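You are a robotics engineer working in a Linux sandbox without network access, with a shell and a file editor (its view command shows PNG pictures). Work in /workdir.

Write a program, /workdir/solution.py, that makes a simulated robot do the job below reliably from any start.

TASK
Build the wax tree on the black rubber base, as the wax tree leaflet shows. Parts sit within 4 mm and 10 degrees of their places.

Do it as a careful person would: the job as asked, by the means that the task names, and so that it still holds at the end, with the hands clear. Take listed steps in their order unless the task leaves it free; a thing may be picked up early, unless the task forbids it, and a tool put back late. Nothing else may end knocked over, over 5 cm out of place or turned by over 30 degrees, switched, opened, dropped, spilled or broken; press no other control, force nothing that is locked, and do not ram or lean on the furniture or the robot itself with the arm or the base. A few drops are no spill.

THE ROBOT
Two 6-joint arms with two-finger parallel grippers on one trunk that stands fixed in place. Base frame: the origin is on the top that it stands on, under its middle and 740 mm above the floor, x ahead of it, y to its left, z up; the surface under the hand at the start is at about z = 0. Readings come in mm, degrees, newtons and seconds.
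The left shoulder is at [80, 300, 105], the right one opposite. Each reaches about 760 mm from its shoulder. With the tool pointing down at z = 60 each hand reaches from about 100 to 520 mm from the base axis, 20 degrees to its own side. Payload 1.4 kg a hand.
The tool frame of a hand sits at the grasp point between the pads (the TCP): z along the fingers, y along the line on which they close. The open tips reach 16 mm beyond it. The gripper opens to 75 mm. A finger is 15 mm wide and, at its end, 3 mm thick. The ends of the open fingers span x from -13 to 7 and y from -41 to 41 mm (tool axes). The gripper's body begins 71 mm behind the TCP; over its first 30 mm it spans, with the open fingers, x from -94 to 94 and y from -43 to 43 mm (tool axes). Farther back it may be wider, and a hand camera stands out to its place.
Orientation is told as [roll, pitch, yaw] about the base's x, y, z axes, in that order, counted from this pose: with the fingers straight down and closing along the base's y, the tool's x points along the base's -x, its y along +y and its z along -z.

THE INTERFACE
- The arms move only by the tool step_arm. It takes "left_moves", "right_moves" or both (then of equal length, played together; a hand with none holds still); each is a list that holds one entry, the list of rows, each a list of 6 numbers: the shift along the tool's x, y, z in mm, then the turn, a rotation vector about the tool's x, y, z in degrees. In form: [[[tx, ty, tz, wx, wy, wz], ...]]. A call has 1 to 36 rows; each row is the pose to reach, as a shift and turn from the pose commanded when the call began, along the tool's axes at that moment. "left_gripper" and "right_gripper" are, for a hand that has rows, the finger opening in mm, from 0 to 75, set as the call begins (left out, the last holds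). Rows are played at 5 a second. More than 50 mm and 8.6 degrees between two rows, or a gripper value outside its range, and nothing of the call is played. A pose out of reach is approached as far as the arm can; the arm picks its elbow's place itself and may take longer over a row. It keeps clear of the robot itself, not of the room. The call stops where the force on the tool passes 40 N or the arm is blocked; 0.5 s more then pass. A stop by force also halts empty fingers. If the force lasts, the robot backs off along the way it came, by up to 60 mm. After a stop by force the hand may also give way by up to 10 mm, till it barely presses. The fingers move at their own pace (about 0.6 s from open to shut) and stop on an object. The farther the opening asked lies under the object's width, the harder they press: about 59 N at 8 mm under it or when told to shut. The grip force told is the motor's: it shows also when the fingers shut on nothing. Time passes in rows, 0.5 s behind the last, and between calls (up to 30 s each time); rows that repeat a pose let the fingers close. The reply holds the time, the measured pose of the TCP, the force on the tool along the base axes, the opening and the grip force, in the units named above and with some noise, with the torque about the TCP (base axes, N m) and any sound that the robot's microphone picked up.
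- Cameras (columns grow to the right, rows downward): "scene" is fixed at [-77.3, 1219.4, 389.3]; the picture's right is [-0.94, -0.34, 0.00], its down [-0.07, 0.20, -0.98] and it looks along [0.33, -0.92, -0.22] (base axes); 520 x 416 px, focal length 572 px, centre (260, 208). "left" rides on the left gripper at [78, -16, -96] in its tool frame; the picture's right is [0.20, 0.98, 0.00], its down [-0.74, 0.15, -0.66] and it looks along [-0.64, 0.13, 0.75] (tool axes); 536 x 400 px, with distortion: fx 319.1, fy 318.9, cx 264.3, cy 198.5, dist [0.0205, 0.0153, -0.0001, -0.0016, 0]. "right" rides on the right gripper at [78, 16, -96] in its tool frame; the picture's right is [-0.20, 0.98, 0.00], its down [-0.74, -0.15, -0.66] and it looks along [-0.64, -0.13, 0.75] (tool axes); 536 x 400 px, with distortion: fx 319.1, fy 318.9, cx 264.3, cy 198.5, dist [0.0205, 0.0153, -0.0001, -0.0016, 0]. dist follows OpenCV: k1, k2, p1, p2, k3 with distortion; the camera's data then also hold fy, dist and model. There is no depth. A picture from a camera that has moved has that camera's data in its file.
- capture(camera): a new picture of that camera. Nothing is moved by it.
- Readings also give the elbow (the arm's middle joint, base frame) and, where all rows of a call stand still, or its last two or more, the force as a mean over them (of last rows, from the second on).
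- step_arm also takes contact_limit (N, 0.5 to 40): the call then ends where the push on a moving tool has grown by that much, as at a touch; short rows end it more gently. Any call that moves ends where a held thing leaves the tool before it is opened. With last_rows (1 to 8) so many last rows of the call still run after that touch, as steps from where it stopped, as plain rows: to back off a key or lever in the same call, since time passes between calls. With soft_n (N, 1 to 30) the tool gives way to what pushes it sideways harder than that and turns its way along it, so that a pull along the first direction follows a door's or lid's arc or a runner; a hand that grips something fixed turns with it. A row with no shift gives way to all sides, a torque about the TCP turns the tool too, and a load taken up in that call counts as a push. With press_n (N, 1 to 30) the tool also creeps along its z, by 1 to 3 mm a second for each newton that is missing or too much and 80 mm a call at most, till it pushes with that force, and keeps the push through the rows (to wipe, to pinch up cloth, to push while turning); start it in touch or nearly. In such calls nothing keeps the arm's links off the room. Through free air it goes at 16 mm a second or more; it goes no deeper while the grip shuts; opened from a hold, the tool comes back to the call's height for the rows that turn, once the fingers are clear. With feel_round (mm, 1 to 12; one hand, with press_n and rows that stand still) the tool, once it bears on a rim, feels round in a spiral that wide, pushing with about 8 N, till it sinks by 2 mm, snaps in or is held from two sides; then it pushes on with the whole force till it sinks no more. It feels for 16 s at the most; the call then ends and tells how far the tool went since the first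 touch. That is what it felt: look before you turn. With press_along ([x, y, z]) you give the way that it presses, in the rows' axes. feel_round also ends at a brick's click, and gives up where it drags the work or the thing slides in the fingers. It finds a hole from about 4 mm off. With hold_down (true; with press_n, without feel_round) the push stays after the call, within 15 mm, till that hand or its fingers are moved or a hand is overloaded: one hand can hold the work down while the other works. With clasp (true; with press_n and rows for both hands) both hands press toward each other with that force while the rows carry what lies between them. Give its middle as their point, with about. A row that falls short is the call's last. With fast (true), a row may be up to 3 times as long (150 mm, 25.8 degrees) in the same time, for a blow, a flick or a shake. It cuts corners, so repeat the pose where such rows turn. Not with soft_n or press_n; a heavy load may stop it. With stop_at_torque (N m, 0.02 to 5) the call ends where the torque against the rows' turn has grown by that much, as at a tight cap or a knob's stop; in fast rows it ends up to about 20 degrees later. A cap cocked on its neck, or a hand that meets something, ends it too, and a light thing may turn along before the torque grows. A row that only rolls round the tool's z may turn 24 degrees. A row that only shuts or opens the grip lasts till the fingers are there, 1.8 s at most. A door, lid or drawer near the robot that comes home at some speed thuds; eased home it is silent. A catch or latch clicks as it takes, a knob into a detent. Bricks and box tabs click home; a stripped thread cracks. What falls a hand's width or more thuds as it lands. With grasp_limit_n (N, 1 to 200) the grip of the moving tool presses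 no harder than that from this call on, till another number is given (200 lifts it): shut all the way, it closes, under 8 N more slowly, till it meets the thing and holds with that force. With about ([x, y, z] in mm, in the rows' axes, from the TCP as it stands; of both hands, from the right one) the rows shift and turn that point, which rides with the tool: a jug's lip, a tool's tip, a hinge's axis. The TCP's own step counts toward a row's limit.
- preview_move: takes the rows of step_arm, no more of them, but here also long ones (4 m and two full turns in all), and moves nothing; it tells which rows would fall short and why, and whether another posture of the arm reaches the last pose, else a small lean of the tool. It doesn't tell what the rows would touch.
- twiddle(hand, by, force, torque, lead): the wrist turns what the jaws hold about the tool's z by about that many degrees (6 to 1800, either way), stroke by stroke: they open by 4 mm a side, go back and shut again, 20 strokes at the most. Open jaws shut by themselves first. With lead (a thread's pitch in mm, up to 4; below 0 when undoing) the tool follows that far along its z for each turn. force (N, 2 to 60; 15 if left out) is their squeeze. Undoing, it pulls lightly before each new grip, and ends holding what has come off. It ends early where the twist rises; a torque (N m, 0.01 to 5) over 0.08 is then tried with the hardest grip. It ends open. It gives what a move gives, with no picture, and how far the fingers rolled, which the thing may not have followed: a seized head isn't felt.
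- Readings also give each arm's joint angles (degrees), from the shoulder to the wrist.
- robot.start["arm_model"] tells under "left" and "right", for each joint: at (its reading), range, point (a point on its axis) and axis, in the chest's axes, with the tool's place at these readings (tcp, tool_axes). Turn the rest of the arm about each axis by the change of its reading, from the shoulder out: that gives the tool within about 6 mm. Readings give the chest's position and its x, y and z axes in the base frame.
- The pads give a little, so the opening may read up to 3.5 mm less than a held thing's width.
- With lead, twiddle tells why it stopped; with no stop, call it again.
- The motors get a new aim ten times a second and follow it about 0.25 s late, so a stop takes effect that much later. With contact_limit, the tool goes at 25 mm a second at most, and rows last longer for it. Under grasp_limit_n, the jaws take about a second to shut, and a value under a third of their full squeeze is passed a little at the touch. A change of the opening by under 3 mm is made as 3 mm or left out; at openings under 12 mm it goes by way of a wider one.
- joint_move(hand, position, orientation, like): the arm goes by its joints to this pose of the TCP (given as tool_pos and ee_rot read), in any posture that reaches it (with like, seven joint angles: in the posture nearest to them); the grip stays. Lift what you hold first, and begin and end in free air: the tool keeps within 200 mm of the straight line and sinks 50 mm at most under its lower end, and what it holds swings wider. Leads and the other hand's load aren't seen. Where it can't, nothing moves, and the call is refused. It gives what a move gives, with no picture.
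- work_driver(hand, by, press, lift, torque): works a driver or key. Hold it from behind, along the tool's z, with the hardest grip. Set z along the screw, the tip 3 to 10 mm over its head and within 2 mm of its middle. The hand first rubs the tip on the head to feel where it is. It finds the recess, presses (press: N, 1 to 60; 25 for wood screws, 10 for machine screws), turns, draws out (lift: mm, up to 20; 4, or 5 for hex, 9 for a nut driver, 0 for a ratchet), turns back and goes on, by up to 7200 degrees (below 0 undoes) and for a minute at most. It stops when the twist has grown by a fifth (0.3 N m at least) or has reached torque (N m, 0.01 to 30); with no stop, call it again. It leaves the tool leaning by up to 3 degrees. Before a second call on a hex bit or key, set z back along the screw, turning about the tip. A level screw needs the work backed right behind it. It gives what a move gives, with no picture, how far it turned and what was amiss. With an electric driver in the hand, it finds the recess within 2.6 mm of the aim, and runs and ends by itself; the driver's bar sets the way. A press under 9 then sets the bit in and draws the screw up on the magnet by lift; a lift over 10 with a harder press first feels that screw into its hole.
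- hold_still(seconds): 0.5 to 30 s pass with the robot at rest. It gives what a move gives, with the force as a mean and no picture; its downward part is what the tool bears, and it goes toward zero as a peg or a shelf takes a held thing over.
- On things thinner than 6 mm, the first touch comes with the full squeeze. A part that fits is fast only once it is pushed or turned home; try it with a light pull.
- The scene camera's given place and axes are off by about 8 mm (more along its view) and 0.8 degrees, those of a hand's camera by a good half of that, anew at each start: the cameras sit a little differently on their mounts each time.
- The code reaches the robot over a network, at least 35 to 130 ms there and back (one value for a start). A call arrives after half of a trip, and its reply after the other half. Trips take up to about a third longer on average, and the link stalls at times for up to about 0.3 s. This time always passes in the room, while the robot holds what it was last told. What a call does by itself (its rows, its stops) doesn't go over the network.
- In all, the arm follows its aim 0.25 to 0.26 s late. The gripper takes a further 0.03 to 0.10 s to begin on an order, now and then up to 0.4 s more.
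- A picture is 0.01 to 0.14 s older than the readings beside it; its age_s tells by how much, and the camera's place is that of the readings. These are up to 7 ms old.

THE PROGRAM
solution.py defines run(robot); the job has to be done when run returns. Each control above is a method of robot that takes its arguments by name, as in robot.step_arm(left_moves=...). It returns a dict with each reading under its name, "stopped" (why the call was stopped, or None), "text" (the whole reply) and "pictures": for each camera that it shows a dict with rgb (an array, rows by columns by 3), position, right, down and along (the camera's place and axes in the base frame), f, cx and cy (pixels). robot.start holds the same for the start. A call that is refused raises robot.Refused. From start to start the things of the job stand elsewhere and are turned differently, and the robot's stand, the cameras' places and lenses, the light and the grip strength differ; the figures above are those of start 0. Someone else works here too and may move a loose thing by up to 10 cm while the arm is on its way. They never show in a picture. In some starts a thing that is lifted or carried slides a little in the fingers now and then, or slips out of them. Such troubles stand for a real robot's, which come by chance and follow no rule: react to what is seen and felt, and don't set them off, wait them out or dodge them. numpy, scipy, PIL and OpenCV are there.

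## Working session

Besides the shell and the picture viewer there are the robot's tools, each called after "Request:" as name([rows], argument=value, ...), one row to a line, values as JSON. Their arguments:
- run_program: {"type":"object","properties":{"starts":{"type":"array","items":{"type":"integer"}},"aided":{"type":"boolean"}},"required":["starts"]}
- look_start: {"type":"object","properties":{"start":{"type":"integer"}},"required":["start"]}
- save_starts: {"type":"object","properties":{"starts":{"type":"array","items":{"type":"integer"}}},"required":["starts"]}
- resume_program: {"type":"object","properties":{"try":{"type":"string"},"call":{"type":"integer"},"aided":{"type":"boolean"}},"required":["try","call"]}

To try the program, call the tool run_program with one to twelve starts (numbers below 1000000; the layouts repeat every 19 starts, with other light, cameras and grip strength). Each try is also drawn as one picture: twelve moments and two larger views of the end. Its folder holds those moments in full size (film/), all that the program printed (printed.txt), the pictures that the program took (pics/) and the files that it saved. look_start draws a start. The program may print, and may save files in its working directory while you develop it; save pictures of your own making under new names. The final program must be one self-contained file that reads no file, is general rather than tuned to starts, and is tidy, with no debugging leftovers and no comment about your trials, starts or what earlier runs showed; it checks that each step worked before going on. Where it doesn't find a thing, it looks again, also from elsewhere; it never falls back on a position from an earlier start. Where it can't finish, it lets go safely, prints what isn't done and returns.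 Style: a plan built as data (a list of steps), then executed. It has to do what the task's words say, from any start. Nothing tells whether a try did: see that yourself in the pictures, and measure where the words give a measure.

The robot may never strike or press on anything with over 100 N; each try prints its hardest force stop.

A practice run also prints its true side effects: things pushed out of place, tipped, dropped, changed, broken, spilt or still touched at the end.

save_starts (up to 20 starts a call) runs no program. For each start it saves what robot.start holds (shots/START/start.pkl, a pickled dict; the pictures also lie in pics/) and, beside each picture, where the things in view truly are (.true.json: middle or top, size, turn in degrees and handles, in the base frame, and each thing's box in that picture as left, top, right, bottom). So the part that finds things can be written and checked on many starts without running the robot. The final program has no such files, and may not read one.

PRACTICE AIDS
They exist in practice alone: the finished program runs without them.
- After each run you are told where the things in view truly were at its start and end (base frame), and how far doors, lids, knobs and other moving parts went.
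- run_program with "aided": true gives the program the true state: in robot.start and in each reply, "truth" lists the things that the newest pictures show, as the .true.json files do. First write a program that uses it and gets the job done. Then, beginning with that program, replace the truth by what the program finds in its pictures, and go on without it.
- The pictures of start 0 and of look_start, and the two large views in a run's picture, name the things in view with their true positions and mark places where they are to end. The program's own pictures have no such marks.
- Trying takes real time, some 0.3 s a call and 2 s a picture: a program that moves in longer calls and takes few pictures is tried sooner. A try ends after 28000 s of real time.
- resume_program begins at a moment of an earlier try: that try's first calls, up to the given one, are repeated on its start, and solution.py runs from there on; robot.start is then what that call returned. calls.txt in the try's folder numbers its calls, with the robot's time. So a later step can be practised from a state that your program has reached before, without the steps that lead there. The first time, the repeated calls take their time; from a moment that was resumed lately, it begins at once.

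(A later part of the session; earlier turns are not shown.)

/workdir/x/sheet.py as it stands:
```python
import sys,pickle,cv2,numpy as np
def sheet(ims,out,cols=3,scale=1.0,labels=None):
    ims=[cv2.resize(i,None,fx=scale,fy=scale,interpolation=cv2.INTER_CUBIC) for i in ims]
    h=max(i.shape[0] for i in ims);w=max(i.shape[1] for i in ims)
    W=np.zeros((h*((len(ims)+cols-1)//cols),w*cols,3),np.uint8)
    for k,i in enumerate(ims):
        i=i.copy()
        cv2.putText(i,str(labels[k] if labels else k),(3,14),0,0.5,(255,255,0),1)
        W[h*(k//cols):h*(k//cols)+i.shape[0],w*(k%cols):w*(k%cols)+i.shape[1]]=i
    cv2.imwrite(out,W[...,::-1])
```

Request:
run_program(starts=[182,183,184,185,186,187,188,189,190,191,192,193])

```text
start 182: the program ran to its end; ended at 1073 s after 942 calls; force stops 0; side effects: none; picture: runs/087_start182/film.png
truly, at the start (base frame, mm): rubber sprue base middle [334.0, -17.0, 13.0], turned 18.0 degrees; wax sprue button middle [122.0, -23.0, 21.0], turned -92.0 degrees; wax runner wheel middle [100.0, 132.0, 29.0], turned 34.0 degrees; wax ring pattern middle [208.0, -306.0, 24.0], turned -67.0 degrees; wax ring pattern middle [250.0, -288.0, 24.0], turned -67.0 degrees; wax ring pattern middle [293.0, -270.0, 24.0], turned -67.0 degrees; wax ring pattern middle [335.0, -253.0, 24.0], turned -67.0 degrees; wax ring pattern middle [378.0, -235.0, 24.0], turned -67.0 degrees; wax runner wheel middle [281.0, 264.0, 29.0], turned 96.0 degrees; wax crescent pattern middle [189.0, -260.0, 20.0], turned -67.0 degrees; wax crescent pattern middle [231.0, -242.0, 20.0], turned -67.0 degrees; wax crescent pattern middle [274.0, -224.0, 20.0], turned -67.0 degrees; wax crescent pattern middle [316.0, -207.0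, 20.0], turned -67.0 degrees; wax crescent pattern middle [358.0, -189.0, 20.0], turned -67.0 degrees; wax runner wheel middle [407.0, 283.0, 29.0], turned 159.0 degrees; wax drop pattern middle [258.0, 100.0, 24.0], turned -90.0 degrees
truly, at the end (base frame, mm): rubber sprue base middle [334.0, -17.0, 13.0], turned 18.0 degrees; wax runner wheel middle [334.0, -13.0, 158.0], turned -176.0 degrees; wax ring pattern middle [303.0, -9.0, 60.0], turned 75.0 degrees; wax runner wheel middle [336.0, -15.0, 66.0], turned 112.0 degrees; wax crescent pattern middle [332.0, 14.0, 102.0], turned 3.0 degrees; wax crescent pattern middle [353.0, -40.0, 102.0], turned 40.0 degrees; wax crescent pattern middle [362.0, -6.0, 102.0], turned 110.0 degrees; wax crescent pattern middle [317.0, -43.0, 102.0], turned -34.0 degrees; wax crescent pattern middle [303.0, -9.0, 102.0], turned 75.0 degrees; wax runner wheel middle [336.0, -15.0, 112.0], turned 111.0 degrees; wax drop pattern middle [354.0, -40.0, 151.0], turned -140.0 degrees; wax drop pattern middle [363.0, -5.0, 151.0], turned -68.0 degrees; wax drop pattern middle [317.0, -41.0, 151.0], turned -33.0 degrees; wax drop pattern middle [303.0, -7.0, 151.0], turned -102.0 degrees; wax drop pattern middle [333.0, 16.0, 151.0], turned 3.0 degrees; wax star pattern middle [334.0, -17.0, 199.0], turned -138.0 degrees
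The wax tree stands as the leaflet shows it.

start 183: the program ran to its end; ended at 1009 s after 973 calls; force stops 0; side effects: none; picture: runs/087_start183/film.png
truly, at the start (base frame, mm): rubber sprue base middle [343.0, -28.0, 13.0], turned -34.0 degrees; wax runner wheel middle [80.0, 148.0, 29.0], turned 94.0 degrees; wax ring pattern middle [257.0, -266.0, 24.0], turned -66.0 degrees; wax ring pattern middle [299.0, -247.0, 24.0], turned -66.0 degrees; wax ring pattern middle [341.0, -228.0, 24.0], turned -66.0 degrees; wax ring pattern middle [383.0, -209.0, 24.0], turned -66.0 degrees; wax runner wheel middle [323.0, 281.0, 29.0], turned 12.0 degrees; wax crescent pattern middle [362.0, -163.0, 20.0], turned -66.0 degrees; wax runner wheel middle [580.0, 247.0, 29.0], turned -88.0 degrees; wax drop pattern middle [319.0, 143.0, 24.0], turned -87.0 degrees; wax drop pattern middle [365.0, 145.0, 24.0], turned -87.0 degrees; wax drop pattern middle [411.0, 147.0, 24.0], turned -87.0 degrees; wax star pattern middle [209.0, 84.0, 24.0], turned -169.0 degrees; pronged bar middle [350.0, -374.0, 9.0], turned 0.0 degrees; wide pattern board middle [289.0, -224.0, 7.0], turned -66.0 degrees; pronged bar middle [350.0, -430.0, 9.0], turned 0.0 degrees
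truly, at the end (base frame, mm): rubber sprue base middle [343.0, -28.0, 13.0], turned -34.0 degrees; wax sprue button middle [343.0, -28.0, 28.0], turned 119.0 degrees; wax runner wheel middle [344.0, -30.0, 112.0], turned 41.0 degrees; wax ring pattern middle [342.0, 2.0, 60.0], turned 1.0 degrees; wax ring pattern middle [373.0, -16.0, 60.0], turned 115.0 degrees; wax ring pattern middle [312.0, -21.0, 60.0], turned 76.0 degrees; wax runner wheel middle [340.0, -27.0, 66.0], turned -103.0 degrees; wax runner wheel middle [339.0, -27.0, 158.0], turned -102.0 degrees; wax drop pattern middle [361.0, -52.0, 151.0], turned -139.0 degrees; wax drop pattern middle [370.0, -15.0, 151.0], turned -68.0 degrees; wax drop pattern middle [325.0, -53.0, 151.0], turned -30.0 degrees; wax drop pattern middle [311.0, -23.0, 151.0], turned -107.0 degrees; wax drop pattern middle [339.0, 3.0, 151.0], turned 7.0 degrees; wax star pattern middle [342.0, -28.0, 199.0], turned -136.0 degrees; wide pattern board middle [290.0, -224.0, 7.0], turned -65.0 degrees; pronged bar middle [350.0, -374.0, 9.0], turned 0.0 degrees
The wax tree stands as the leaflet shows it.

start 184: the program ran to its end; ended at 1142 s after 987 calls; force stops 0; side effects: none; picture: runs/087_start184/film.png
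truly, at the start (base frame, mm): rubber sprue base middle [349.0, 88.0, 13.0], turned -100.0 degrees; wax sprue button middle [191.0, -34.0, 21.0], turned -41.0 degrees; wax runner wheel middle [140.0, 201.0, 29.0], turned -47.0 degrees; wax ring pattern middle [136.0, -158.0, 24.0], turned -87.0 degrees; wax ring pattern middle [182.0, -155.0, 24.0], turned -87.0 degrees; wax ring pattern middle [228.0, -153.0, 24.0], turned -87.0 degrees; wax runner wheel middle [232.0, 328.0, 29.0], turned 63.0 degrees; wax crescent pattern middle [133.0, -108.0, 20.0], turned -87.0 degrees; wax crescent pattern middle [179.0, -105.0, 20.0], turned -87.0 degrees; wax crescent pattern middle [225.0, -103.0, 20.0], turned -87.0 degrees; wax crescent pattern middle [271.0, -101.0, 20.0], turned -87.0 degrees; wax crescent pattern middle [317.0, -98.0, 20.0], turned -87.0 degrees; wax runner wheel middle [384.0, 316.0, 29.0], turned 95.0 degrees; wax drop pattern middle [258.0, 197.0, 24.0], turned -87.0 degrees; wax drop pattern middle [304.0, 199.0, 24.0], turned -87.0 degrees; wax drop pattern middle [350.0, 201.0, 24.0], turned -87.0 degrees
truly, at the end (base frame, mm): rubber sprue base middle [349.0, 88.0, 13.0], turned -100.0 degrees; wax ring pattern middle [325.0, 66.0, 60.0], turned -40.0 degrees; wax ring pattern middle [353.0, 119.0, 60.0], turned -9.0 degrees; wax ring pattern middle [320.0, 102.0, 60.0], turned -113.0 degrees; wax runner wheel middle [351.0, 89.0, 112.0], turned 99.0 degrees; wax crescent pattern middle [320.0, 104.0, 102.0], turned -116.0 degrees; wax runner wheel middle [351.0, 89.0, 66.0], turned 100.0 degrees; wax drop pattern middle [365.0, 61.0, 151.0], turned 31.0 degrees; wax drop pattern middle [380.0, 93.0, 151.0], turned -80.0 degrees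; wax star pattern middle [348.0, 88.0, 199.0], turned 136.0 degrees; pronged bar middle [350.0, -330.0, 9.0], turned 0.0 degrees; pronged bar middle [350.0, -274.0, 9.0], turned 0.0 degrees; pronged bar middle [350.0, -386.0, 9.0], turned 0.0 degrees; narrow pattern board middle [352.0, 201.0, 7.0], turned -87.0 degrees; wide pattern board middle [228.0, -128.0, 7.0], turned -87.0 degrees; copper hook middle [238.0, -530.0, 38.0], turned -90.0 degrees
The wax tree stands as the leaflet shows it.

start 185: the program ran to its end; ended at 1057 s after 981 calls; force stops 0; side effects: none; picture: runs/087_start185/film.png
truly, at the start (base frame, mm): rubber sprue base middle [392.0, 84.0, 13.0], turned 64.0 degrees; wax sprue button middle [443.0, 400.0, 21.0], turned 79.0 degrees; wax runner wheel middle [219.0, 320.0, 29.0], turned -69.0 degrees; wax ring pattern middle [222.0, -123.0, 24.0], turned -84.0 degrees; wax ring pattern middle [268.0, -118.0, 24.0], turned -84.0 degrees; wax ring pattern middle [314.0, -113.0, 24.0], turned -84.0 degrees; wax ring pattern middle [360.0, -109.0, 24.0], turned -84.0 degrees; wax ring pattern middle [405.0, -104.0, 24.0], turned -84.0 degrees; wax runner wheel middle [345.0, 308.0, 29.0], turned 171.0 degrees; wax crescent pattern middle [217.0, -73.0, 20.0], turned -84.0 degrees; wax crescent pattern middle [263.0, -68.0, 20.0], turned -84.0 degrees; wax crescent pattern middle [309.0, -64.0, 20.0], turned -84.0 degrees; wax crescent pattern middle [354.0, -59.0, 20.0], turned -84.0 degrees; wax crescent pattern middle [400.0, -54.0, 20.0], turned -84.0 degrees; wax runner wheel middle [511.0, 370.0, 29.0], turned 71.0 degrees; wax drop pattern middle [258.0, 200.0, 24.0], turned -90.0 degrees
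truly, at the end (base frame, mm): rubber sprue base middle [392.0, 84.0, 13.0], turned 64.0 degrees; wax sprue button middle [392.0, 85.0, 28.0], turned 37.0 degrees; wax runner wheel middle [392.0, 88.0, 112.0], turned 171.0 degrees; wax ring pattern middle [422.0, 89.0, 60.0], turned -83.0 degrees; wax ring pattern middle [370.0, 63.0, 60.0], turned -42.0 degrees; wax ring pattern middle [364.0, 98.0, 60.0], turned -117.0 degrees; wax ring pattern middle [405.0, 57.0, 60.0], turned -151.0 degrees; wax runner wheel middle [395.0, 85.0, 66.0], turned 99.0 degrees; wax crescent pattern middle [422.0, 90.0, 102.0], turned -85.0 degrees; wax crescent pattern middle [369.0, 63.0, 102.0], turned -46.0 degrees; wax crescent pattern middle [364.0, 99.0, 102.0], turned -118.0 degrees; wax crescent pattern middle [405.0, 57.0, 102.0], turned -154.0 degrees; wax runner wheel middle [393.0, 82.0, 158.0], turned 29.0 degrees; wax drop pattern middle [406.0, 57.0, 151.0], turned 28.0 degrees; wax drop pattern middle [423.0, 91.0, 151.0], turned -79.0 degrees; wax star pattern middle [392.0, 84.0, 199.0], turned 135.0 degrees
Trying again: the drop is not where it should be.
The wax tree stands as the leaflet shows it.

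start 186: the program ran to its end; ended at 4515 s after 2732 calls; force stops 0; side effects: wax ring on the floor; picture: runs/087_start186/film.png
truly, at the start (base frame, mm): rubber sprue base middle [361.0, -64.0, 13.0], turned 62.0 degrees; wax sprue button middle [180.0, -46.0, 21.0], turned -107.0 degrees; wax ring pattern middle [185.0, -277.0, 24.0], turned -79.0 degrees; wax ring pattern middle [230.0, -269.0, 24.0], turned -79.0 degrees; wax ring pattern middle [276.0, -260.0, 24.0], turned -79.0 degrees; wax ring pattern middle [321.0, -252.0, 24.0], turned -79.0 degrees; wax ring pattern middle [366.0, -243.0, 24.0], turned -79.0 degrees; wax runner wheel middle [362.0, 285.0, 29.0], turned -110.0 degrees; wax crescent pattern middle [176.0, -228.0, 20.0], turned -79.0 degrees; wax crescent pattern middle [221.0, -219.0, 20.0], turned -79.0 degrees; wax crescent pattern middle [266.0, -211.0, 20.0], turned -79.0 degrees; wax crescent pattern middle [312.0, -203.0, 20.0], turned -79.0 degrees; wax crescent pattern middle [357.0, -194.0, 20.0], turned -79.0 degrees; wax runner wheel middle [521.0, 291.0, 29.0], turned -105.0 degrees; wax drop pattern middle [176.0, 68.0, 24.0], turned -86.0 degrees; wax drop pattern middle [222.0, 70.0, 24.0], turned -86.0 degrees
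truly, at the end (base frame, mm): rubber sprue base middle [361.0, -60.0, 13.0], turned 63.0 degrees; wax sprue button middle [361.0, -59.0, 29.0], turned -171.0 degrees; wax runner wheel middle [358.0, -35.0, 158.0], turned -78.0 degrees; wax ring pattern middle [358.0, -84.0, 66.0], turned -12.0 degrees; wax ring pattern middle [331.0, -60.0, 62.0], turned 99.0 degrees; wax runner wheel middle [363.0, -52.0, 67.0], turned 140.0 degrees; wax crescent pattern middle [335.0, -217.0, 3.0], turned 124.0 degrees; wax drop pattern middle [389.0, -47.0, 153.0], turned -111.0 degrees; wax drop pattern middle [357.0, -65.0, 157.0], turned 173.0 degrees; wax drop pattern middle [381.0, -13.0, 146.0], turned -57.0 degrees; wax star pattern middle [361.0, -26.0, 197.0], turned 133.0 degrees; pronged bar middle [351.0, -375.0, 9.0], turned 0.0 degrees; pronged bar middle [350.0, -430.0, 9.0], turned 0.0 degrees; pronged bar middle [350.0, -486.0, 9.0], turned 0.0 degrees; narrow pattern board middle [268.0, 73.0, 7.0], turned -86.0 degrees; wide pattern board middle [405.0, -131.0, 19.0], turned 108.0 degrees
Trying again: the wheel is not where it should be.
Trying again: the right hand does not come to rest at its goal.
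Trying again: the wheel is not where it should be.
Trying again: the wheel is not where it should be.
Trying again: the button is not in sight.
Trying again: no way is seen to set the rings into the first wheel.
Trying again: no way is seen to set the rings into the first wheel.
Trying again: no way is seen to set the rings into the first wheel.
Trying again: no way is seen to set the crescents into the second wheel.
Trying again: no way is seen to set the crescents into the second wheel.
Trying again: no way is seen to set the crescents into the second wheel.
Trying again: the fingers did not close on the star.
Not done: set the rings into the first wheel.
Not done: set the crescents into the second wheel.
Not done: set the drops into the third wheel.

start 187: the program ran to its end; ended at 1299 s after 1011 calls; force stops 0; side effects: none; picture: runs/087_start187/film.png
truly, at the start (base frame, mm): rubber sprue base middle [337.0, 183.0, 13.0], turned -86.0 degrees; wax sprue button middle [427.0, 229.0, 21.0], turned 10.0 degrees; wax runner wheel middle [276.0, 382.0, 29.0], turned 13.0 degrees; wax ring pattern middle [252.0, 19.0, 24.0], turned -91.0 degrees; wax ring pattern middle [298.0, 18.0, 24.0], turned -91.0 degrees; wax ring pattern middle [344.0, 17.0, 24.0], turned -91.0 degrees; wax runner wheel middle [97.0, 451.0, 29.0], turned -125.0 degrees; wax crescent pattern middle [253.0, 69.0, 20.0], turned -91.0 degrees; wax crescent pattern middle [299.0, 68.0, 20.0], turned -91.0 degrees; wax crescent pattern middle [345.0, 67.0, 20.0], turned -91.0 degrees; wax crescent pattern middle [391.0, 67.0, 20.0], turned -91.0 degrees; wax runner wheel middle [438.0, 407.0, 29.0], turned -117.0 degrees; wax drop pattern middle [258.0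, 300.0, 24.0], turned -90.0 degrees; wax drop pattern middle [304.0, 300.0, 24.0], turned -90.0 degrees; wax drop pattern middle [350.0, 300.0, 24.0], turned -90.0 degrees; wax drop pattern middle [396.0, 300.0, 24.0], turned -90.0 degrees
truly, at the end (base frame, mm): rubber sprue base middle [337.0, 183.0, 13.0], turned -86.0 degrees; wax runner wheel middle [339.0, 182.0, 66.0], turned 48.0 degrees; wax ring pattern middle [307.0, 186.0, 60.0], turned -96.0 degrees; wax runner wheel middle [335.0, 184.0, 158.0], turned -95.0 degrees; wax crescent pattern middle [364.0, 200.0, 102.0], turned -62.0 degrees; wax crescent pattern middle [361.0, 163.0, 102.0], turned -132.0 degrees; wax crescent pattern middle [306.0, 187.0, 102.0], turned 85.0 degrees; wax runner wheel middle [337.0, 187.0, 112.0], turned -167.0 degrees; wax drop pattern middle [363.0, 200.0, 151.0], turned -58.0 degrees; wax drop pattern middle [359.0, 162.0, 151.0], turned 44.0 degrees; wax drop pattern middle [324.0, 155.0, 151.0], turned -26.0 degrees; wax drop pattern middle [331.0, 214.0, 151.0], turned 12.0 degrees; wax star pattern middle [338.0, 183.0, 199.0], turned 12.0 degrees; copper hook middle [238.0, -430.0, 38.0], turned -90.0 degrees; sprue block middle [225.0, 170.0, 9.0], turned -90.0 degrees; narrow pattern board middle [352.0, 300.0, 7.0], turned -90.0 degrees
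The wax tree stands as the leaflet shows it.

start 188: the program ran to its end; ended at 977 s after 869 calls; force stops 0; side effects: none; picture: runs/087_start188/film.png
truly, at the start (base frame, mm): rubber sprue base middle [339.0, -37.0, 13.0], turned -96.0 degrees; wax sprue button middle [147.0, -43.0, 21.0], turned -138.0 degrees; wax runner wheel middle [251.0, 301.0, 29.0], turned -81.0 degrees; wax ring pattern middle [268.0, -273.0, 24.0], turned -92.0 degrees; wax ring pattern middle [314.0, -274.0, 24.0], turned -92.0 degrees; wax ring pattern middle [360.0, -276.0, 24.0], turned -92.0 degrees; wax ring pattern middle [406.0, -277.0, 24.0], turned -92.0 degrees; wax ring pattern middle [452.0, -279.0, 24.0], turned -92.0 degrees; wax runner wheel middle [452.0, -37.0, 29.0], turned -175.0 degrees; wax crescent pattern middle [270.0, -223.0, 20.0], turned -92.0 degrees; wax crescent pattern middle [316.0, -224.0, 20.0], turned -92.0 degrees; wax crescent pattern middle [362.0, -226.0, 20.0], turned -92.0 degrees; wax crescent pattern middle [408.0, -227.0, 20.0], turned -92.0 degrees; wax crescent pattern middle [454.0, -229.0, 20.0], turned -92.0 degrees; wax runner wheel middle [444.0, 302.0, 29.0], turned -14.0 degrees; wax drop pattern middle [166.0, 71.0, 24.0], turned -75.0 degrees
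truly, at the end (base frame, mm): rubber sprue base middle [339.0, -37.0, 13.0], turned -96.0 degrees; wax runner wheel middle [337.0, -39.0, 112.0], turned -38.0 degrees; wax ring pattern middle [369.0, -29.0, 60.0], turned -75.0 degrees; wax ring pattern middle [320.0, -61.0, 60.0], turned 139.0 degrees; wax ring pattern middle [355.0, -63.0, 60.0], turned -145.0 degrees; wax ring pattern middle [310.0, -25.0, 60.0], turned -111.0 degrees; wax runner wheel middle [339.0, -34.0, 158.0], turned 177.0 degrees; wax crescent pattern middle [319.0, -61.0, 102.0], turned 142.0 degrees; wax crescent pattern middle [341.0, -6.0, 102.0], turned 176.0 degrees; wax crescent pattern middle [309.0, -26.0, 102.0], turned -111.0 degrees; wax runner wheel middle [336.0, -36.0, 66.0], turned -112.0 degrees; wax drop pattern middle [355.0, -62.0, 151.0], turned -149.0 degrees; wax drop pattern middle [310.0, -25.0, 151.0], turned -110.0 degrees; wax drop pattern middle [369.0, -29.0, 151.0], turned -75.0 degrees; wax star pattern middle [339.0, -36.0, 199.0], turned -40.0 degrees; pronged bar middle [350.0, -374.0, 9.0], turned 0.0 degrees
The wax tree stands as the leaflet shows it.

start 189: the program ran to its end; ended at 933 s after 891 calls; force stops 0; side effects: none; picture: runs/087_start189/film.png
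truly, at the start (base frame, mm): rubber sprue base middle [381.0, -15.0, 13.0], turned 25.0 degrees; wax sprue button middle [220.0, -135.0, 21.0], turned -86.0 degrees; wax ring pattern middle [280.0, -227.0, 24.0], turned -84.0 degrees; wax ring pattern middle [326.0, -222.0, 24.0], turned -84.0 degrees; wax ring pattern middle [372.0, -217.0, 24.0], turned -84.0 degrees; wax ring pattern middle [418.0, -212.0, 24.0], turned -84.0 degrees; wax ring pattern middle [463.0, -207.0, 24.0], turned -84.0 degrees; wax runner wheel middle [382.0, 280.0, 29.0], turned -87.0 degrees; wax crescent pattern middle [275.0, -177.0, 20.0], turned -84.0 degrees; wax crescent pattern middle [321.0, -172.0, 20.0], turned -84.0 degrees; wax crescent pattern middle [366.0, -167.0, 20.0], turned -84.0 degrees; wax crescent pattern middle [412.0, -162.0, 20.0], turned -84.0 degrees; wax crescent pattern middle [458.0, -157.0, 20.0], turned -84.0 degrees; wax runner wheel middle [550.0, 281.0, 29.0], turned 168.0 degrees; wax drop pattern middle [283.0, 117.0, 24.0], turned -86.0 degrees; wax drop pattern middle [329.0, 119.0, 24.0], turned -86.0 degrees
truly, at the end (base frame, mm): rubber sprue base middle [381.0, -15.0, 13.0], turned 25.0 degrees; wax runner wheel middle [380.0, -12.0, 112.0], turned 177.0 degrees; wax ring pattern middle [396.0, -43.0, 60.0], turned -143.0 degrees; wax runner wheel middle [380.0, -12.0, 66.0], turned 176.0 degrees; wax crescent pattern middle [410.0, -7.0, 102.0], turned -75.0 degrees; wax crescent pattern middle [361.0, -40.0, 102.0], turned 142.0 degrees; wax crescent pattern middle [396.0, -42.0, 102.0], turned -142.0 degrees; wax runner wheel middle [383.0, -15.0, 158.0], turned 105.0 degrees; wax drop pattern middle [397.0, -42.0, 151.0],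 turned -148.0 degrees; wax drop pattern middle [410.0, -8.0, 151.0], turned -74.0 degrees; wax star pattern middle [380.0, -15.0, 199.0], turned 142.0 degrees; pronged bar middle [350.0, -374.0, 9.0], turned 0.0 degrees; pronged bar middle [350.0, -430.0, 9.0], turned 0.0 degrees; wide pattern board middle [371.0, -192.0, 7.0], turned -84.0 degrees; narrow pattern board middle [329.0, 120.0, 7.0], turned -86.0 degrees; pronged bar middle [350.0, -486.0, 9.0], turned 0.0 degrees
The wax tree stands as the leaflet shows it.

start 190: the program ran to its end; ended at 985 s after 879 calls; force stops 0; side effects: none; picture: runs/087_start190/film.png
truly, at the start (base frame, mm): rubber sprue base middle [385.0, 41.0, 13.0], turned 142.0 degrees; wax sprue button middle [147.0, 178.0, 21.0], turned -57.0 degrees; wax runner wheel middle [281.0, 267.0, 29.0], turned -57.0 degrees; wax ring pattern middle [292.0, -172.0, 24.0], turned -96.0 degrees; wax ring pattern middle [338.0, -177.0, 24.0], turned -96.0 degrees; wax ring pattern middle [384.0, -181.0, 24.0], turned -96.0 degrees; wax ring pattern middle [430.0, -186.0, 24.0], turned -96.0 degrees; wax ring pattern middle [475.0, -190.0, 24.0], turned -96.0 degrees; wax runner wheel middle [416.0, 433.0, 29.0], turned -86.0 degrees; wax crescent pattern middle [389.0, -132.0, 20.0], turned -96.0 degrees; wax crescent pattern middle [435.0, -136.0, 20.0], turned -96.0 degrees; wax crescent pattern middle [480.0, -141.0, 20.0], turned -96.0 degrees; wax runner wheel middle [419.0, 335.0, 29.0], turned -81.0 degrees; wax drop pattern middle [244.0, 166.0, 24.0], turned -87.0 degrees; wax drop pattern middle [290.0, 169.0, 24.0], turned -87.0 degrees; wax drop pattern middle [336.0, 171.0, 24.0], turned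 -87.0 degrees
truly, at the end (base frame, mm): rubber sprue base middle [385.0, 41.0, 13.0], turned 142.0 degrees; wax runner wheel middle [383.0, 38.0, 66.0], turned -29.0 degrees; wax ring pattern middle [370.0, 14.0, 60.0], turned 150.0 degrees; wax runner wheel middle [385.0, 44.0, 158.0], turned -172.0 degrees; wax drop pattern middle [407.0, 20.0, 151.0], turned -132.0 degrees; wax drop pattern middle [413.0, 55.0, 151.0], turned -65.0 degrees; wax drop pattern middle [369.0, 15.0, 151.0], turned -27.0 degrees; wax drop pattern middle [380.0, 72.0, 151.0], turned 8.0 degrees; wax star pattern middle [385.0, 41.0, 199.0], turned 150.0 degrees; pronged bar middle [350.0, -330.0, 9.0], turned 0.0 degrees; pronged bar middle [350.0, -274.0, 9.0], turned 0.0 degrees; pronged bar middle [350.0, -386.0, 9.0], turned 0.0 degrees; copper hook middle [238.0, -530.0, 38.0], turned -90.0 degrees; wide pattern board middle [387.0, -156.0, 7.0], turned -96.0 degrees; sprue block middle [225.0, 70.0, 9.0], turned -90.0 degrees; hook block middle [225.0, -560.0, 10.0], turned -90.0 degrees
The wax tree stands as the leaflet shows it.

start 191: the program ran to its end; ended at 1003 s after 973 calls; force stops 0; side effects: none; picture: runs/087_start191/film.png
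truly, at the start (base frame, mm): rubber sprue base middle [365.0, 10.0, 13.0], turned -90.0 degrees; wax sprue button middle [408.0, 95.0, 21.0], turned 163.0 degrees; wax runner wheel middle [198.0, 305.0, 29.0], turned -34.0 degrees; wax ring pattern middle [182.0, -194.0, 24.0], turned -82.0 degrees; wax ring pattern middle [228.0, -188.0, 24.0], turned -82.0 degrees; wax ring pattern middle [273.0, -182.0, 24.0], turned -82.0 degrees; wax ring pattern middle [319.0, -176.0, 24.0], turned -82.0 degrees; wax ring pattern middle [364.0, -170.0, 24.0], turned -82.0 degrees; wax runner wheel middle [154.0, 172.0, 29.0], turned -49.0 degrees; wax crescent pattern middle [175.0, -145.0, 20.0], turned -82.0 degrees; wax crescent pattern middle [221.0, -138.0, 20.0], turned -82.0 degrees; wax crescent pattern middle [267.0, -132.0, 20.0], turned -82.0 degrees; wax crescent pattern middle [312.0, -126.0, 20.0], turned -82.0 degrees; wax crescent pattern middle [358.0, -120.0, 20.0], turned -82.0 degrees; wax runner wheel middle [327.0, 329.0, 29.0], turned 153.0 degrees; wax drop pattern middle [258.0, 176.0, 24.0], turned -94.0 degrees
truly, at the end (base frame, mm): rubber sprue base middle [365.0, 10.0, 13.0], turned -90.0 degrees; wax runner wheel middle [364.0, 13.0, 158.0], turned -175.0 degrees; wax ring pattern middle [335.0, 17.0, 60.0], turned -102.0 degrees; wax ring pattern middle [348.0, -17.0, 60.0], turned 144.0 degrees; wax ring pattern middle [363.0, 41.0, 60.0], turned -177.0 degrees; wax runner wheel middle [366.0, 8.0, 112.0], turned 37.0 degrees; wax crescent pattern middle [393.0, 21.0, 102.0], turned -71.0 degrees; wax crescent pattern middle [346.0, -15.0, 102.0], turned 147.0 degrees; wax crescent pattern middle [383.0, -14.0, 102.0], turned -140.0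 degrees; wax crescent pattern middle [335.0, 20.0, 102.0], turned -106.0 degrees; wax runner wheel middle [366.0, 8.0, 66.0], turned 39.0 degrees; wax drop pattern middle [384.0, -13.0, 151.0], turned -140.0 degrees; wax drop pattern middle [393.0, 22.0, 151.0], turned -68.0 degrees; wax drop pattern middle [348.0, -16.0, 151.0], turned -31.0 degrees; wax drop pattern middle [334.0, 17.0, 151.0], turned -106.0 degrees; wax drop pattern middle [361.0, 41.0, 151.0], turned 5.0 degrees
The wax tree stands as the leaflet shows it.

start 192: the program ran to its end; ended at 1335 s after 1025 calls; force stops 0; side effects: none; picture: runs/087_start192/film.png
truly, at the start (base frame, mm): rubber sprue base middle [375.0, 365.0, 13.0], turned 49.0 degrees; wax sprue button middle [103.0, 146.0, 21.0], turned 23.0 degrees; wax ring pattern middle [282.0, 132.0, 24.0], turned -83.0 degrees; wax ring pattern middle [327.0, 137.0, 24.0], turned -83.0 degrees; wax ring pattern middle [373.0, 143.0, 24.0], turned -83.0 degrees; wax ring pattern middle [419.0, 148.0, 24.0], turned -83.0 degrees; wax ring pattern middle [464.0, 153.0, 24.0], turned -83.0 degrees; wax runner wheel middle [295.0, 592.0, 29.0], turned -88.0 degrees; wax crescent pattern middle [276.0, 182.0, 20.0], turned -83.0 degrees; wax crescent pattern middle [322.0, 187.0, 20.0], turned -83.0 degrees; wax crescent pattern middle [367.0, 192.0, 20.0], turned -83.0 degrees; wax crescent pattern middle [413.0, 198.0, 20.0], turned -83.0 degrees; wax crescent pattern middle [459.0, 203.0, 20.0], turned -83.0 degrees; wax runner wheel middle [416.0, 628.0, 29.0], turned -83.0 degrees; wax drop pattern middle [283.0, 492.0, 24.0], turned -90.0 degrees; wax drop pattern middle [329.0, 492.0, 24.0],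 turned -90.0 degrees
truly, at the end (base frame, mm): rubber sprue base middle [375.0, 365.0, 13.0], turned 49.0 degrees; wax sprue button middle [375.0, 365.0, 28.0], turned -171.0 degrees; wax runner wheel middle [375.0, 362.0, 66.0], turned 10.0 degrees; wax ring pattern middle [348.0, 350.0, 60.0], turned -62.0 degrees; wax ring pattern middle [353.0, 386.0, 60.0], turned 46.0 degrees; wax runner wheel middle [373.0, 367.0, 112.0], turned -134.0 degrees; wax crescent pattern middle [348.0, 350.0, 102.0], turned -63.0 degrees; wax crescent pattern middle [354.0, 387.0, 102.0], turned 43.0 degrees; wax runner wheel middle [373.0, 367.0, 158.0], turned -132.0 degrees; wax drop pattern middle [388.0, 393.0, 151.0], turned 155.0 degrees; wax drop pattern middle [352.0, 386.0, 151.0], turned -130.0 degrees; wax drop pattern middle [406.0, 362.0, 151.0], turned 81.0 degrees; wax drop pattern middle [346.0, 350.0, 151.0], turned -58.0 degrees; wax star pattern middle [375.0, 365.0, 199.0], turned 9.0 degrees; copper hook middle [238.0, -290.0, 38.0], turned -90.0 degrees; copper hook middle [238.0, -230.0, 38.0], turned -90.0 degrees
The wax tree stands as the leaflet shows it.

start 193: the program ran to its end; ended at 1137 s after 1002 calls; force stops 0; side effects: none; picture: runs/087_start193/film.png
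truly, at the start (base frame, mm): rubber sprue base middle [374.0, -38.0, 13.0], turned -166.0 degrees; wax sprue button middle [156.0, -22.0, 21.0], turned -140.0 degrees; wax runner wheel middle [168.0, 272.0, 29.0], turned -138.0 degrees; wax ring pattern middle [391.0, -255.0, 24.0], turned -82.0 degrees; wax runner wheel middle [371.0, 263.0, 29.0], turned 75.0 degrees; wax crescent pattern middle [383.0, -206.0, 20.0], turned -82.0 degrees; wax runner wheel middle [535.0, 275.0, 29.0], turned -109.0 degrees; wax drop pattern middle [169.0, 88.0, 24.0], turned -92.0 degrees; wax drop pattern middle [215.0, 87.0, 24.0], turned -92.0 degrees; wax star pattern middle [270.0, 8.0, 24.0], turned -104.0 degrees; pronged bar middle [350.0, -374.0, 9.0], turned 0.0 degrees; wide pattern board middle [296.0, -244.0, 7.0], turned -82.0 degrees; pronged bar middle [350.0, -430.0, 9.0], turned 0.0 degrees; pronged bar middle [350.0, -486.0, 9.0], turned 0.0 degrees; narrow pattern board middle [260.0, 85.0, 7.0], turned -92.0 degrees; wax tree leaflet middle [599.0, -83.0, 133.0], turned -88.0 degrees
truly, at the end (base frame, mm): rubber sprue base middle [375.0, -38.0, 13.0], turned -166.0 degrees; wax runner wheel middle [374.0, -34.0, 158.0], turned 177.0 degrees; wax ring pattern middle [377.0, -5.0, 60.0], turned -6.0 degrees; wax ring pattern middle [390.0, -65.0, 60.0], turned 34.0 degrees; wax runner wheel middle [377.0, -37.0, 66.0], turned 104.0 degrees; wax crescent pattern middle [403.0, -29.0, 102.0], turned -75.0 degrees; wax crescent pattern middle [390.0, -64.0, 102.0], turned -148.0 degrees; wax runner wheel middle [374.0, -34.0, 112.0], turned 175.0 degrees; wax drop pattern middle [391.0, -63.0, 151.0], turned -145.0 degrees; wax drop pattern middle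 [346.0, -25.0, 151.0], turned -110.0 degrees; wax drop pattern middle [403.0, -30.0, 151.0], turned -76.0 degrees; wax drop pattern middle [355.0, -60.0, 151.0], turned -40.0 degrees; wax drop pattern middle [377.0, -7.0, 151.0], turned -7.0 degrees; wax star pattern middle [374.0, -37.0, 199.0], turned -146.0 degrees; wide pattern board middle [298.0, -244.0, 7.0], turned -82.0 degrees; pronged bar middle [350.0, -374.0, 9.0], turned 0.0 degrees
Trying again: the wheel is not where it should be.
The wax tree stands as the leaflet shows it.
```

```bash
cd /workdir && OMP_NUM_THREADS=1 python dev/judge.py 87; ls runs/087_start186 | head; ls runs/087_start186/pics | wc -l; cat runs/087_start186/printed.txt; cat dev/pp.py
```

```text
calls.txt
film
film.png
pics
printed.txt
solution.py
2754
Trying again: the wheel is not where it should be.
Trying again: the right hand does not come to rest at its goal.
Trying again: the wheel is not where it should be.
Trying again: the wheel is not where it should be.
Trying again: the button is not in sight.
Trying again: no way is seen to set the rings into the first wheel.
Trying again: no way is seen to set the rings into the first wheel.
Trying again: no way is seen to set the rings into the first wheel.
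Trying again: no way is seen to set the crescents into the second wheel.
Trying again: no way is seen to set the crescents into the second wheel.
Trying again: no way is seen to set the crescents into the second wheel.
Trying again: the fingers did not close on the star.
Not done: set the rings into the first wheel.
Not done: set the crescents into the second wheel.
Not done: set the drops into the third wheel.
import sys,glob,cv2
sys.path.insert(0,'/workdir/x')
from sheet import sheet
# usage: pp.py run:start cols scale a-b[:step] ...
r,s=sys.argv[1].split(':')
run=glob.glob(f'/workdir/runs/{int(r):03d}_start{s}')[0]
allf={(int(f.split('/')[-1].split('_')[0]),f.split('_')[-1][:-4]):f for f in glob.glob(run+'/pics/*.png')}
ns=[]
for a in sys.argv[4:]:
    a,st=(a.split(':')+['1'])[:2]
    lo,hi=(a.split('-')*2)[:2];ns+=[n for n in sorted(allf) if int(lo)<=n[0]<=int(hi)][::int(st)]
sheet([cv2.resize(cv2.imread(allf[n])[...,::-1],(536,400)) for n in ns],'/workdir/v/a.png',int(sys.argv[2]),float(sys.argv[3]),[str(n) for n in ns])Traceback (most recent call last):
  File "/workdir/dev/judge.py", line 30, in <module>
    for d in sorted(sum([glob.glob(f'/workdir/runs/{int(sys.argv[1]):03d}_start{s}') for s in sys.argv[2:] or ['*']],[])): judge(d)
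                                                                                                                           ~~~~~^^^
  File "/workdir/dev/judge.py", line 6, in judge
    for l in records(d+'/looks.pkl'):
             ~~~~~~~^^^^^^^^^^^^^^^^
  File "/workdir/dev/util.py", line 147, in records
    f=open(path,'rb')
FileNotFoundError: [Errno 2] No such file or directory: '/workdir/runs/087_start182/looks.pkl'
```

View /workdir/runs/087_start186/film.png

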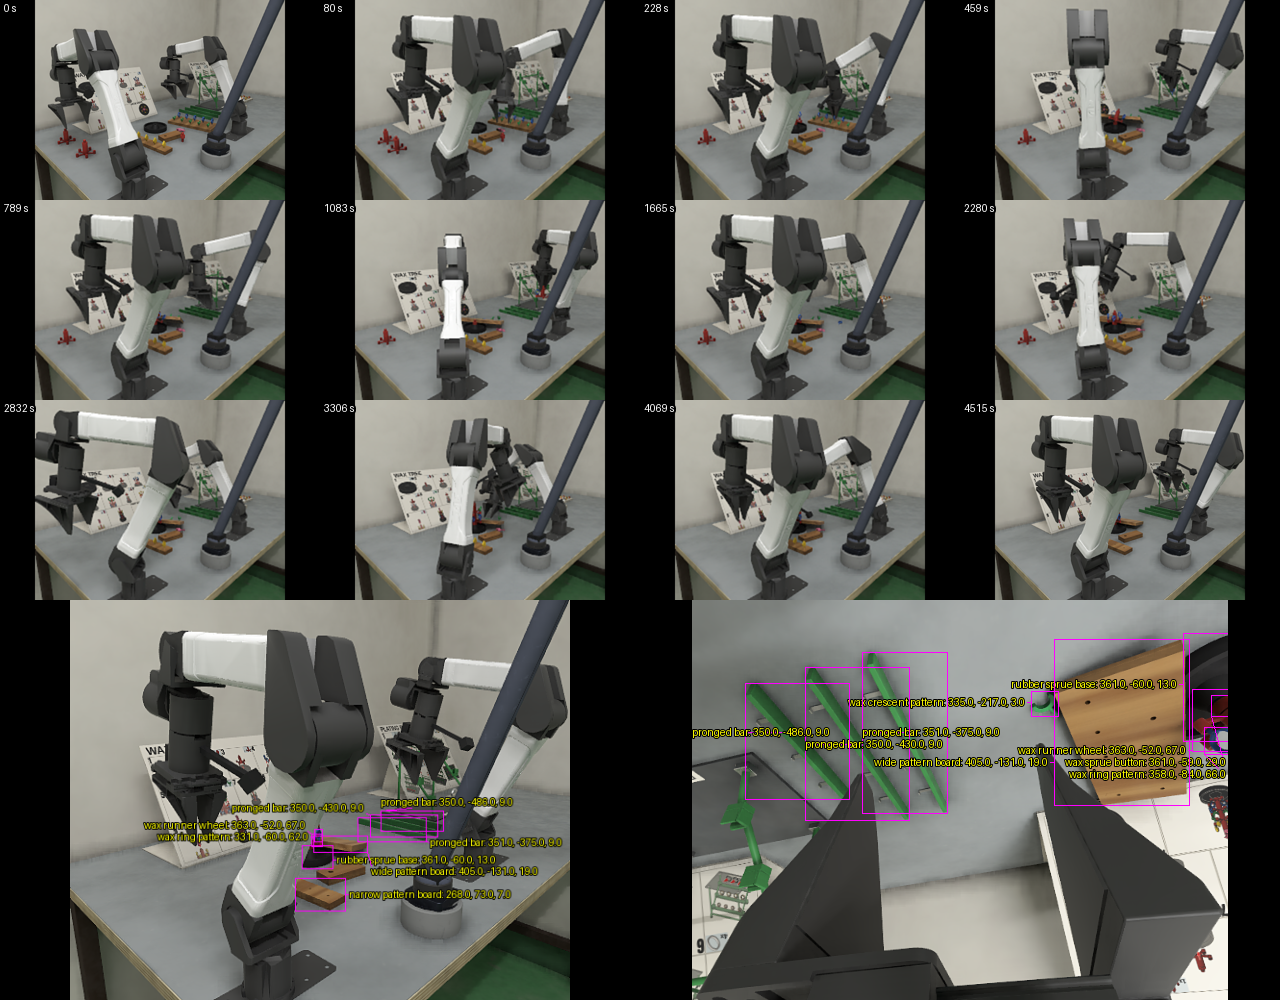

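```bash
cd /workdir && head -5 runs/087_start186/calls.txt | cut -c1-250; awk 'NR%40==0 && NR<760' runs/087_start186/calls.txt | cut -c1-160; ls runs/087_start186/pics | grep png | sort -n | awk 'NR%40==0' | head -20
```

```text
1 0.8 s joint_move
2 0.9 s capture
3 1.9 s joint_move
4 2.0 s capture
5 4.4 s step_arm
40 64.6 s step_arm
80 110.1 s capture
120 155.0 s capture
160 201.9 s step_arm
200 243.5 s capture
240 297.7 s step_arm
280 396.9 s step_arm
320 459.1 s step_arm
360 546.0 s step_arm
400 600.3 s capture
440 620.4 s capture
480 673.3 s capture
520 757.7 s step_arm
560 841.1 s capture
600 913.6 s capture
640 982.0 s step_arm
680 1033.6 s capture
720 1123.7 s step_arm
088_right.png
168_right.png
242_left.png
341_right.png
429_left.png
488_left.png
572_right.png
663_right.png
746_left.png
825_right.png
919_left.png
1002_left.png
1094_left.png
1174_right.png
1265_left.png
1347_right.png
1430_left.png
1509_left.png
1598_right.png
1671_right.png
```

```bash
cd /workdir && python dev/pp.py 87:186 5 0.55 200-520:6
```

```text
(no output)
```

View /workdir/v/a.png

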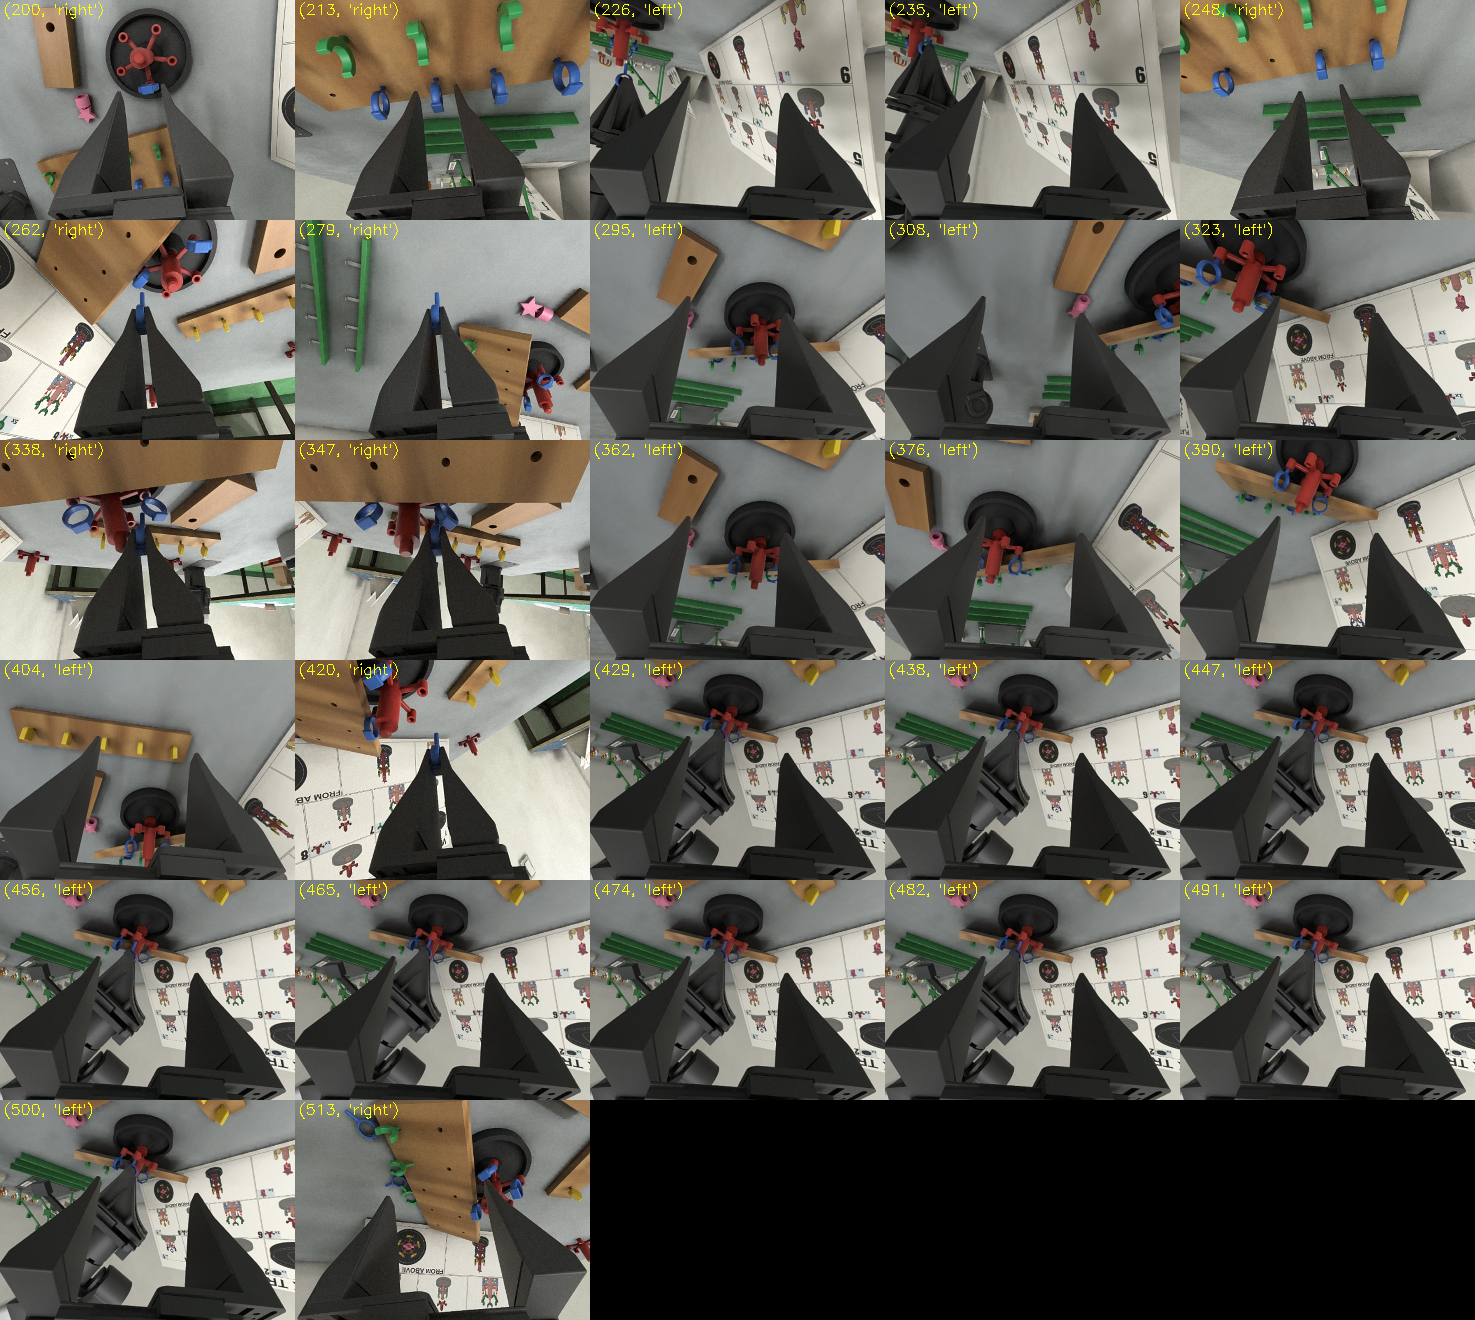

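```bash
cd /workdir && python dev/pp.py 87:186 3 0.9 243-266; sed -n 236,266p runs/087_start186/calls.txt | tr '\n' ';'
```

```text
236 284.0 s capture;237 289.4 s step_arm;238 293.3 s step_arm;239 293.4 s capture;240 297.7 s step_arm;241 297.8 s capture;242 305.2 s step_arm;243 307.4 s step_arm;244 307.6 s capture;245 312.4 s step_arm;246 312.5 s capture;247 315.9 s step_arm;248 316.0 s capture;249 320.2 s step_arm;250 324.4 s step_arm;251 324.5 s capture;252 329.2 s step_arm;253 329.3 s capture;254 332.3 s step_arm;255 336.1 s step_arm;256 336.2 s capture;257 341.1 s step_arm;258 341.2 s capture;259 344.4 s step_arm;260 344.5 s capture;261 349.8 s step_arm;262 349.9 s capture;263 355.2 s step_arm;264 355.3 s capture;265 359.6 s step_arm;266 359.7 s capture;
```

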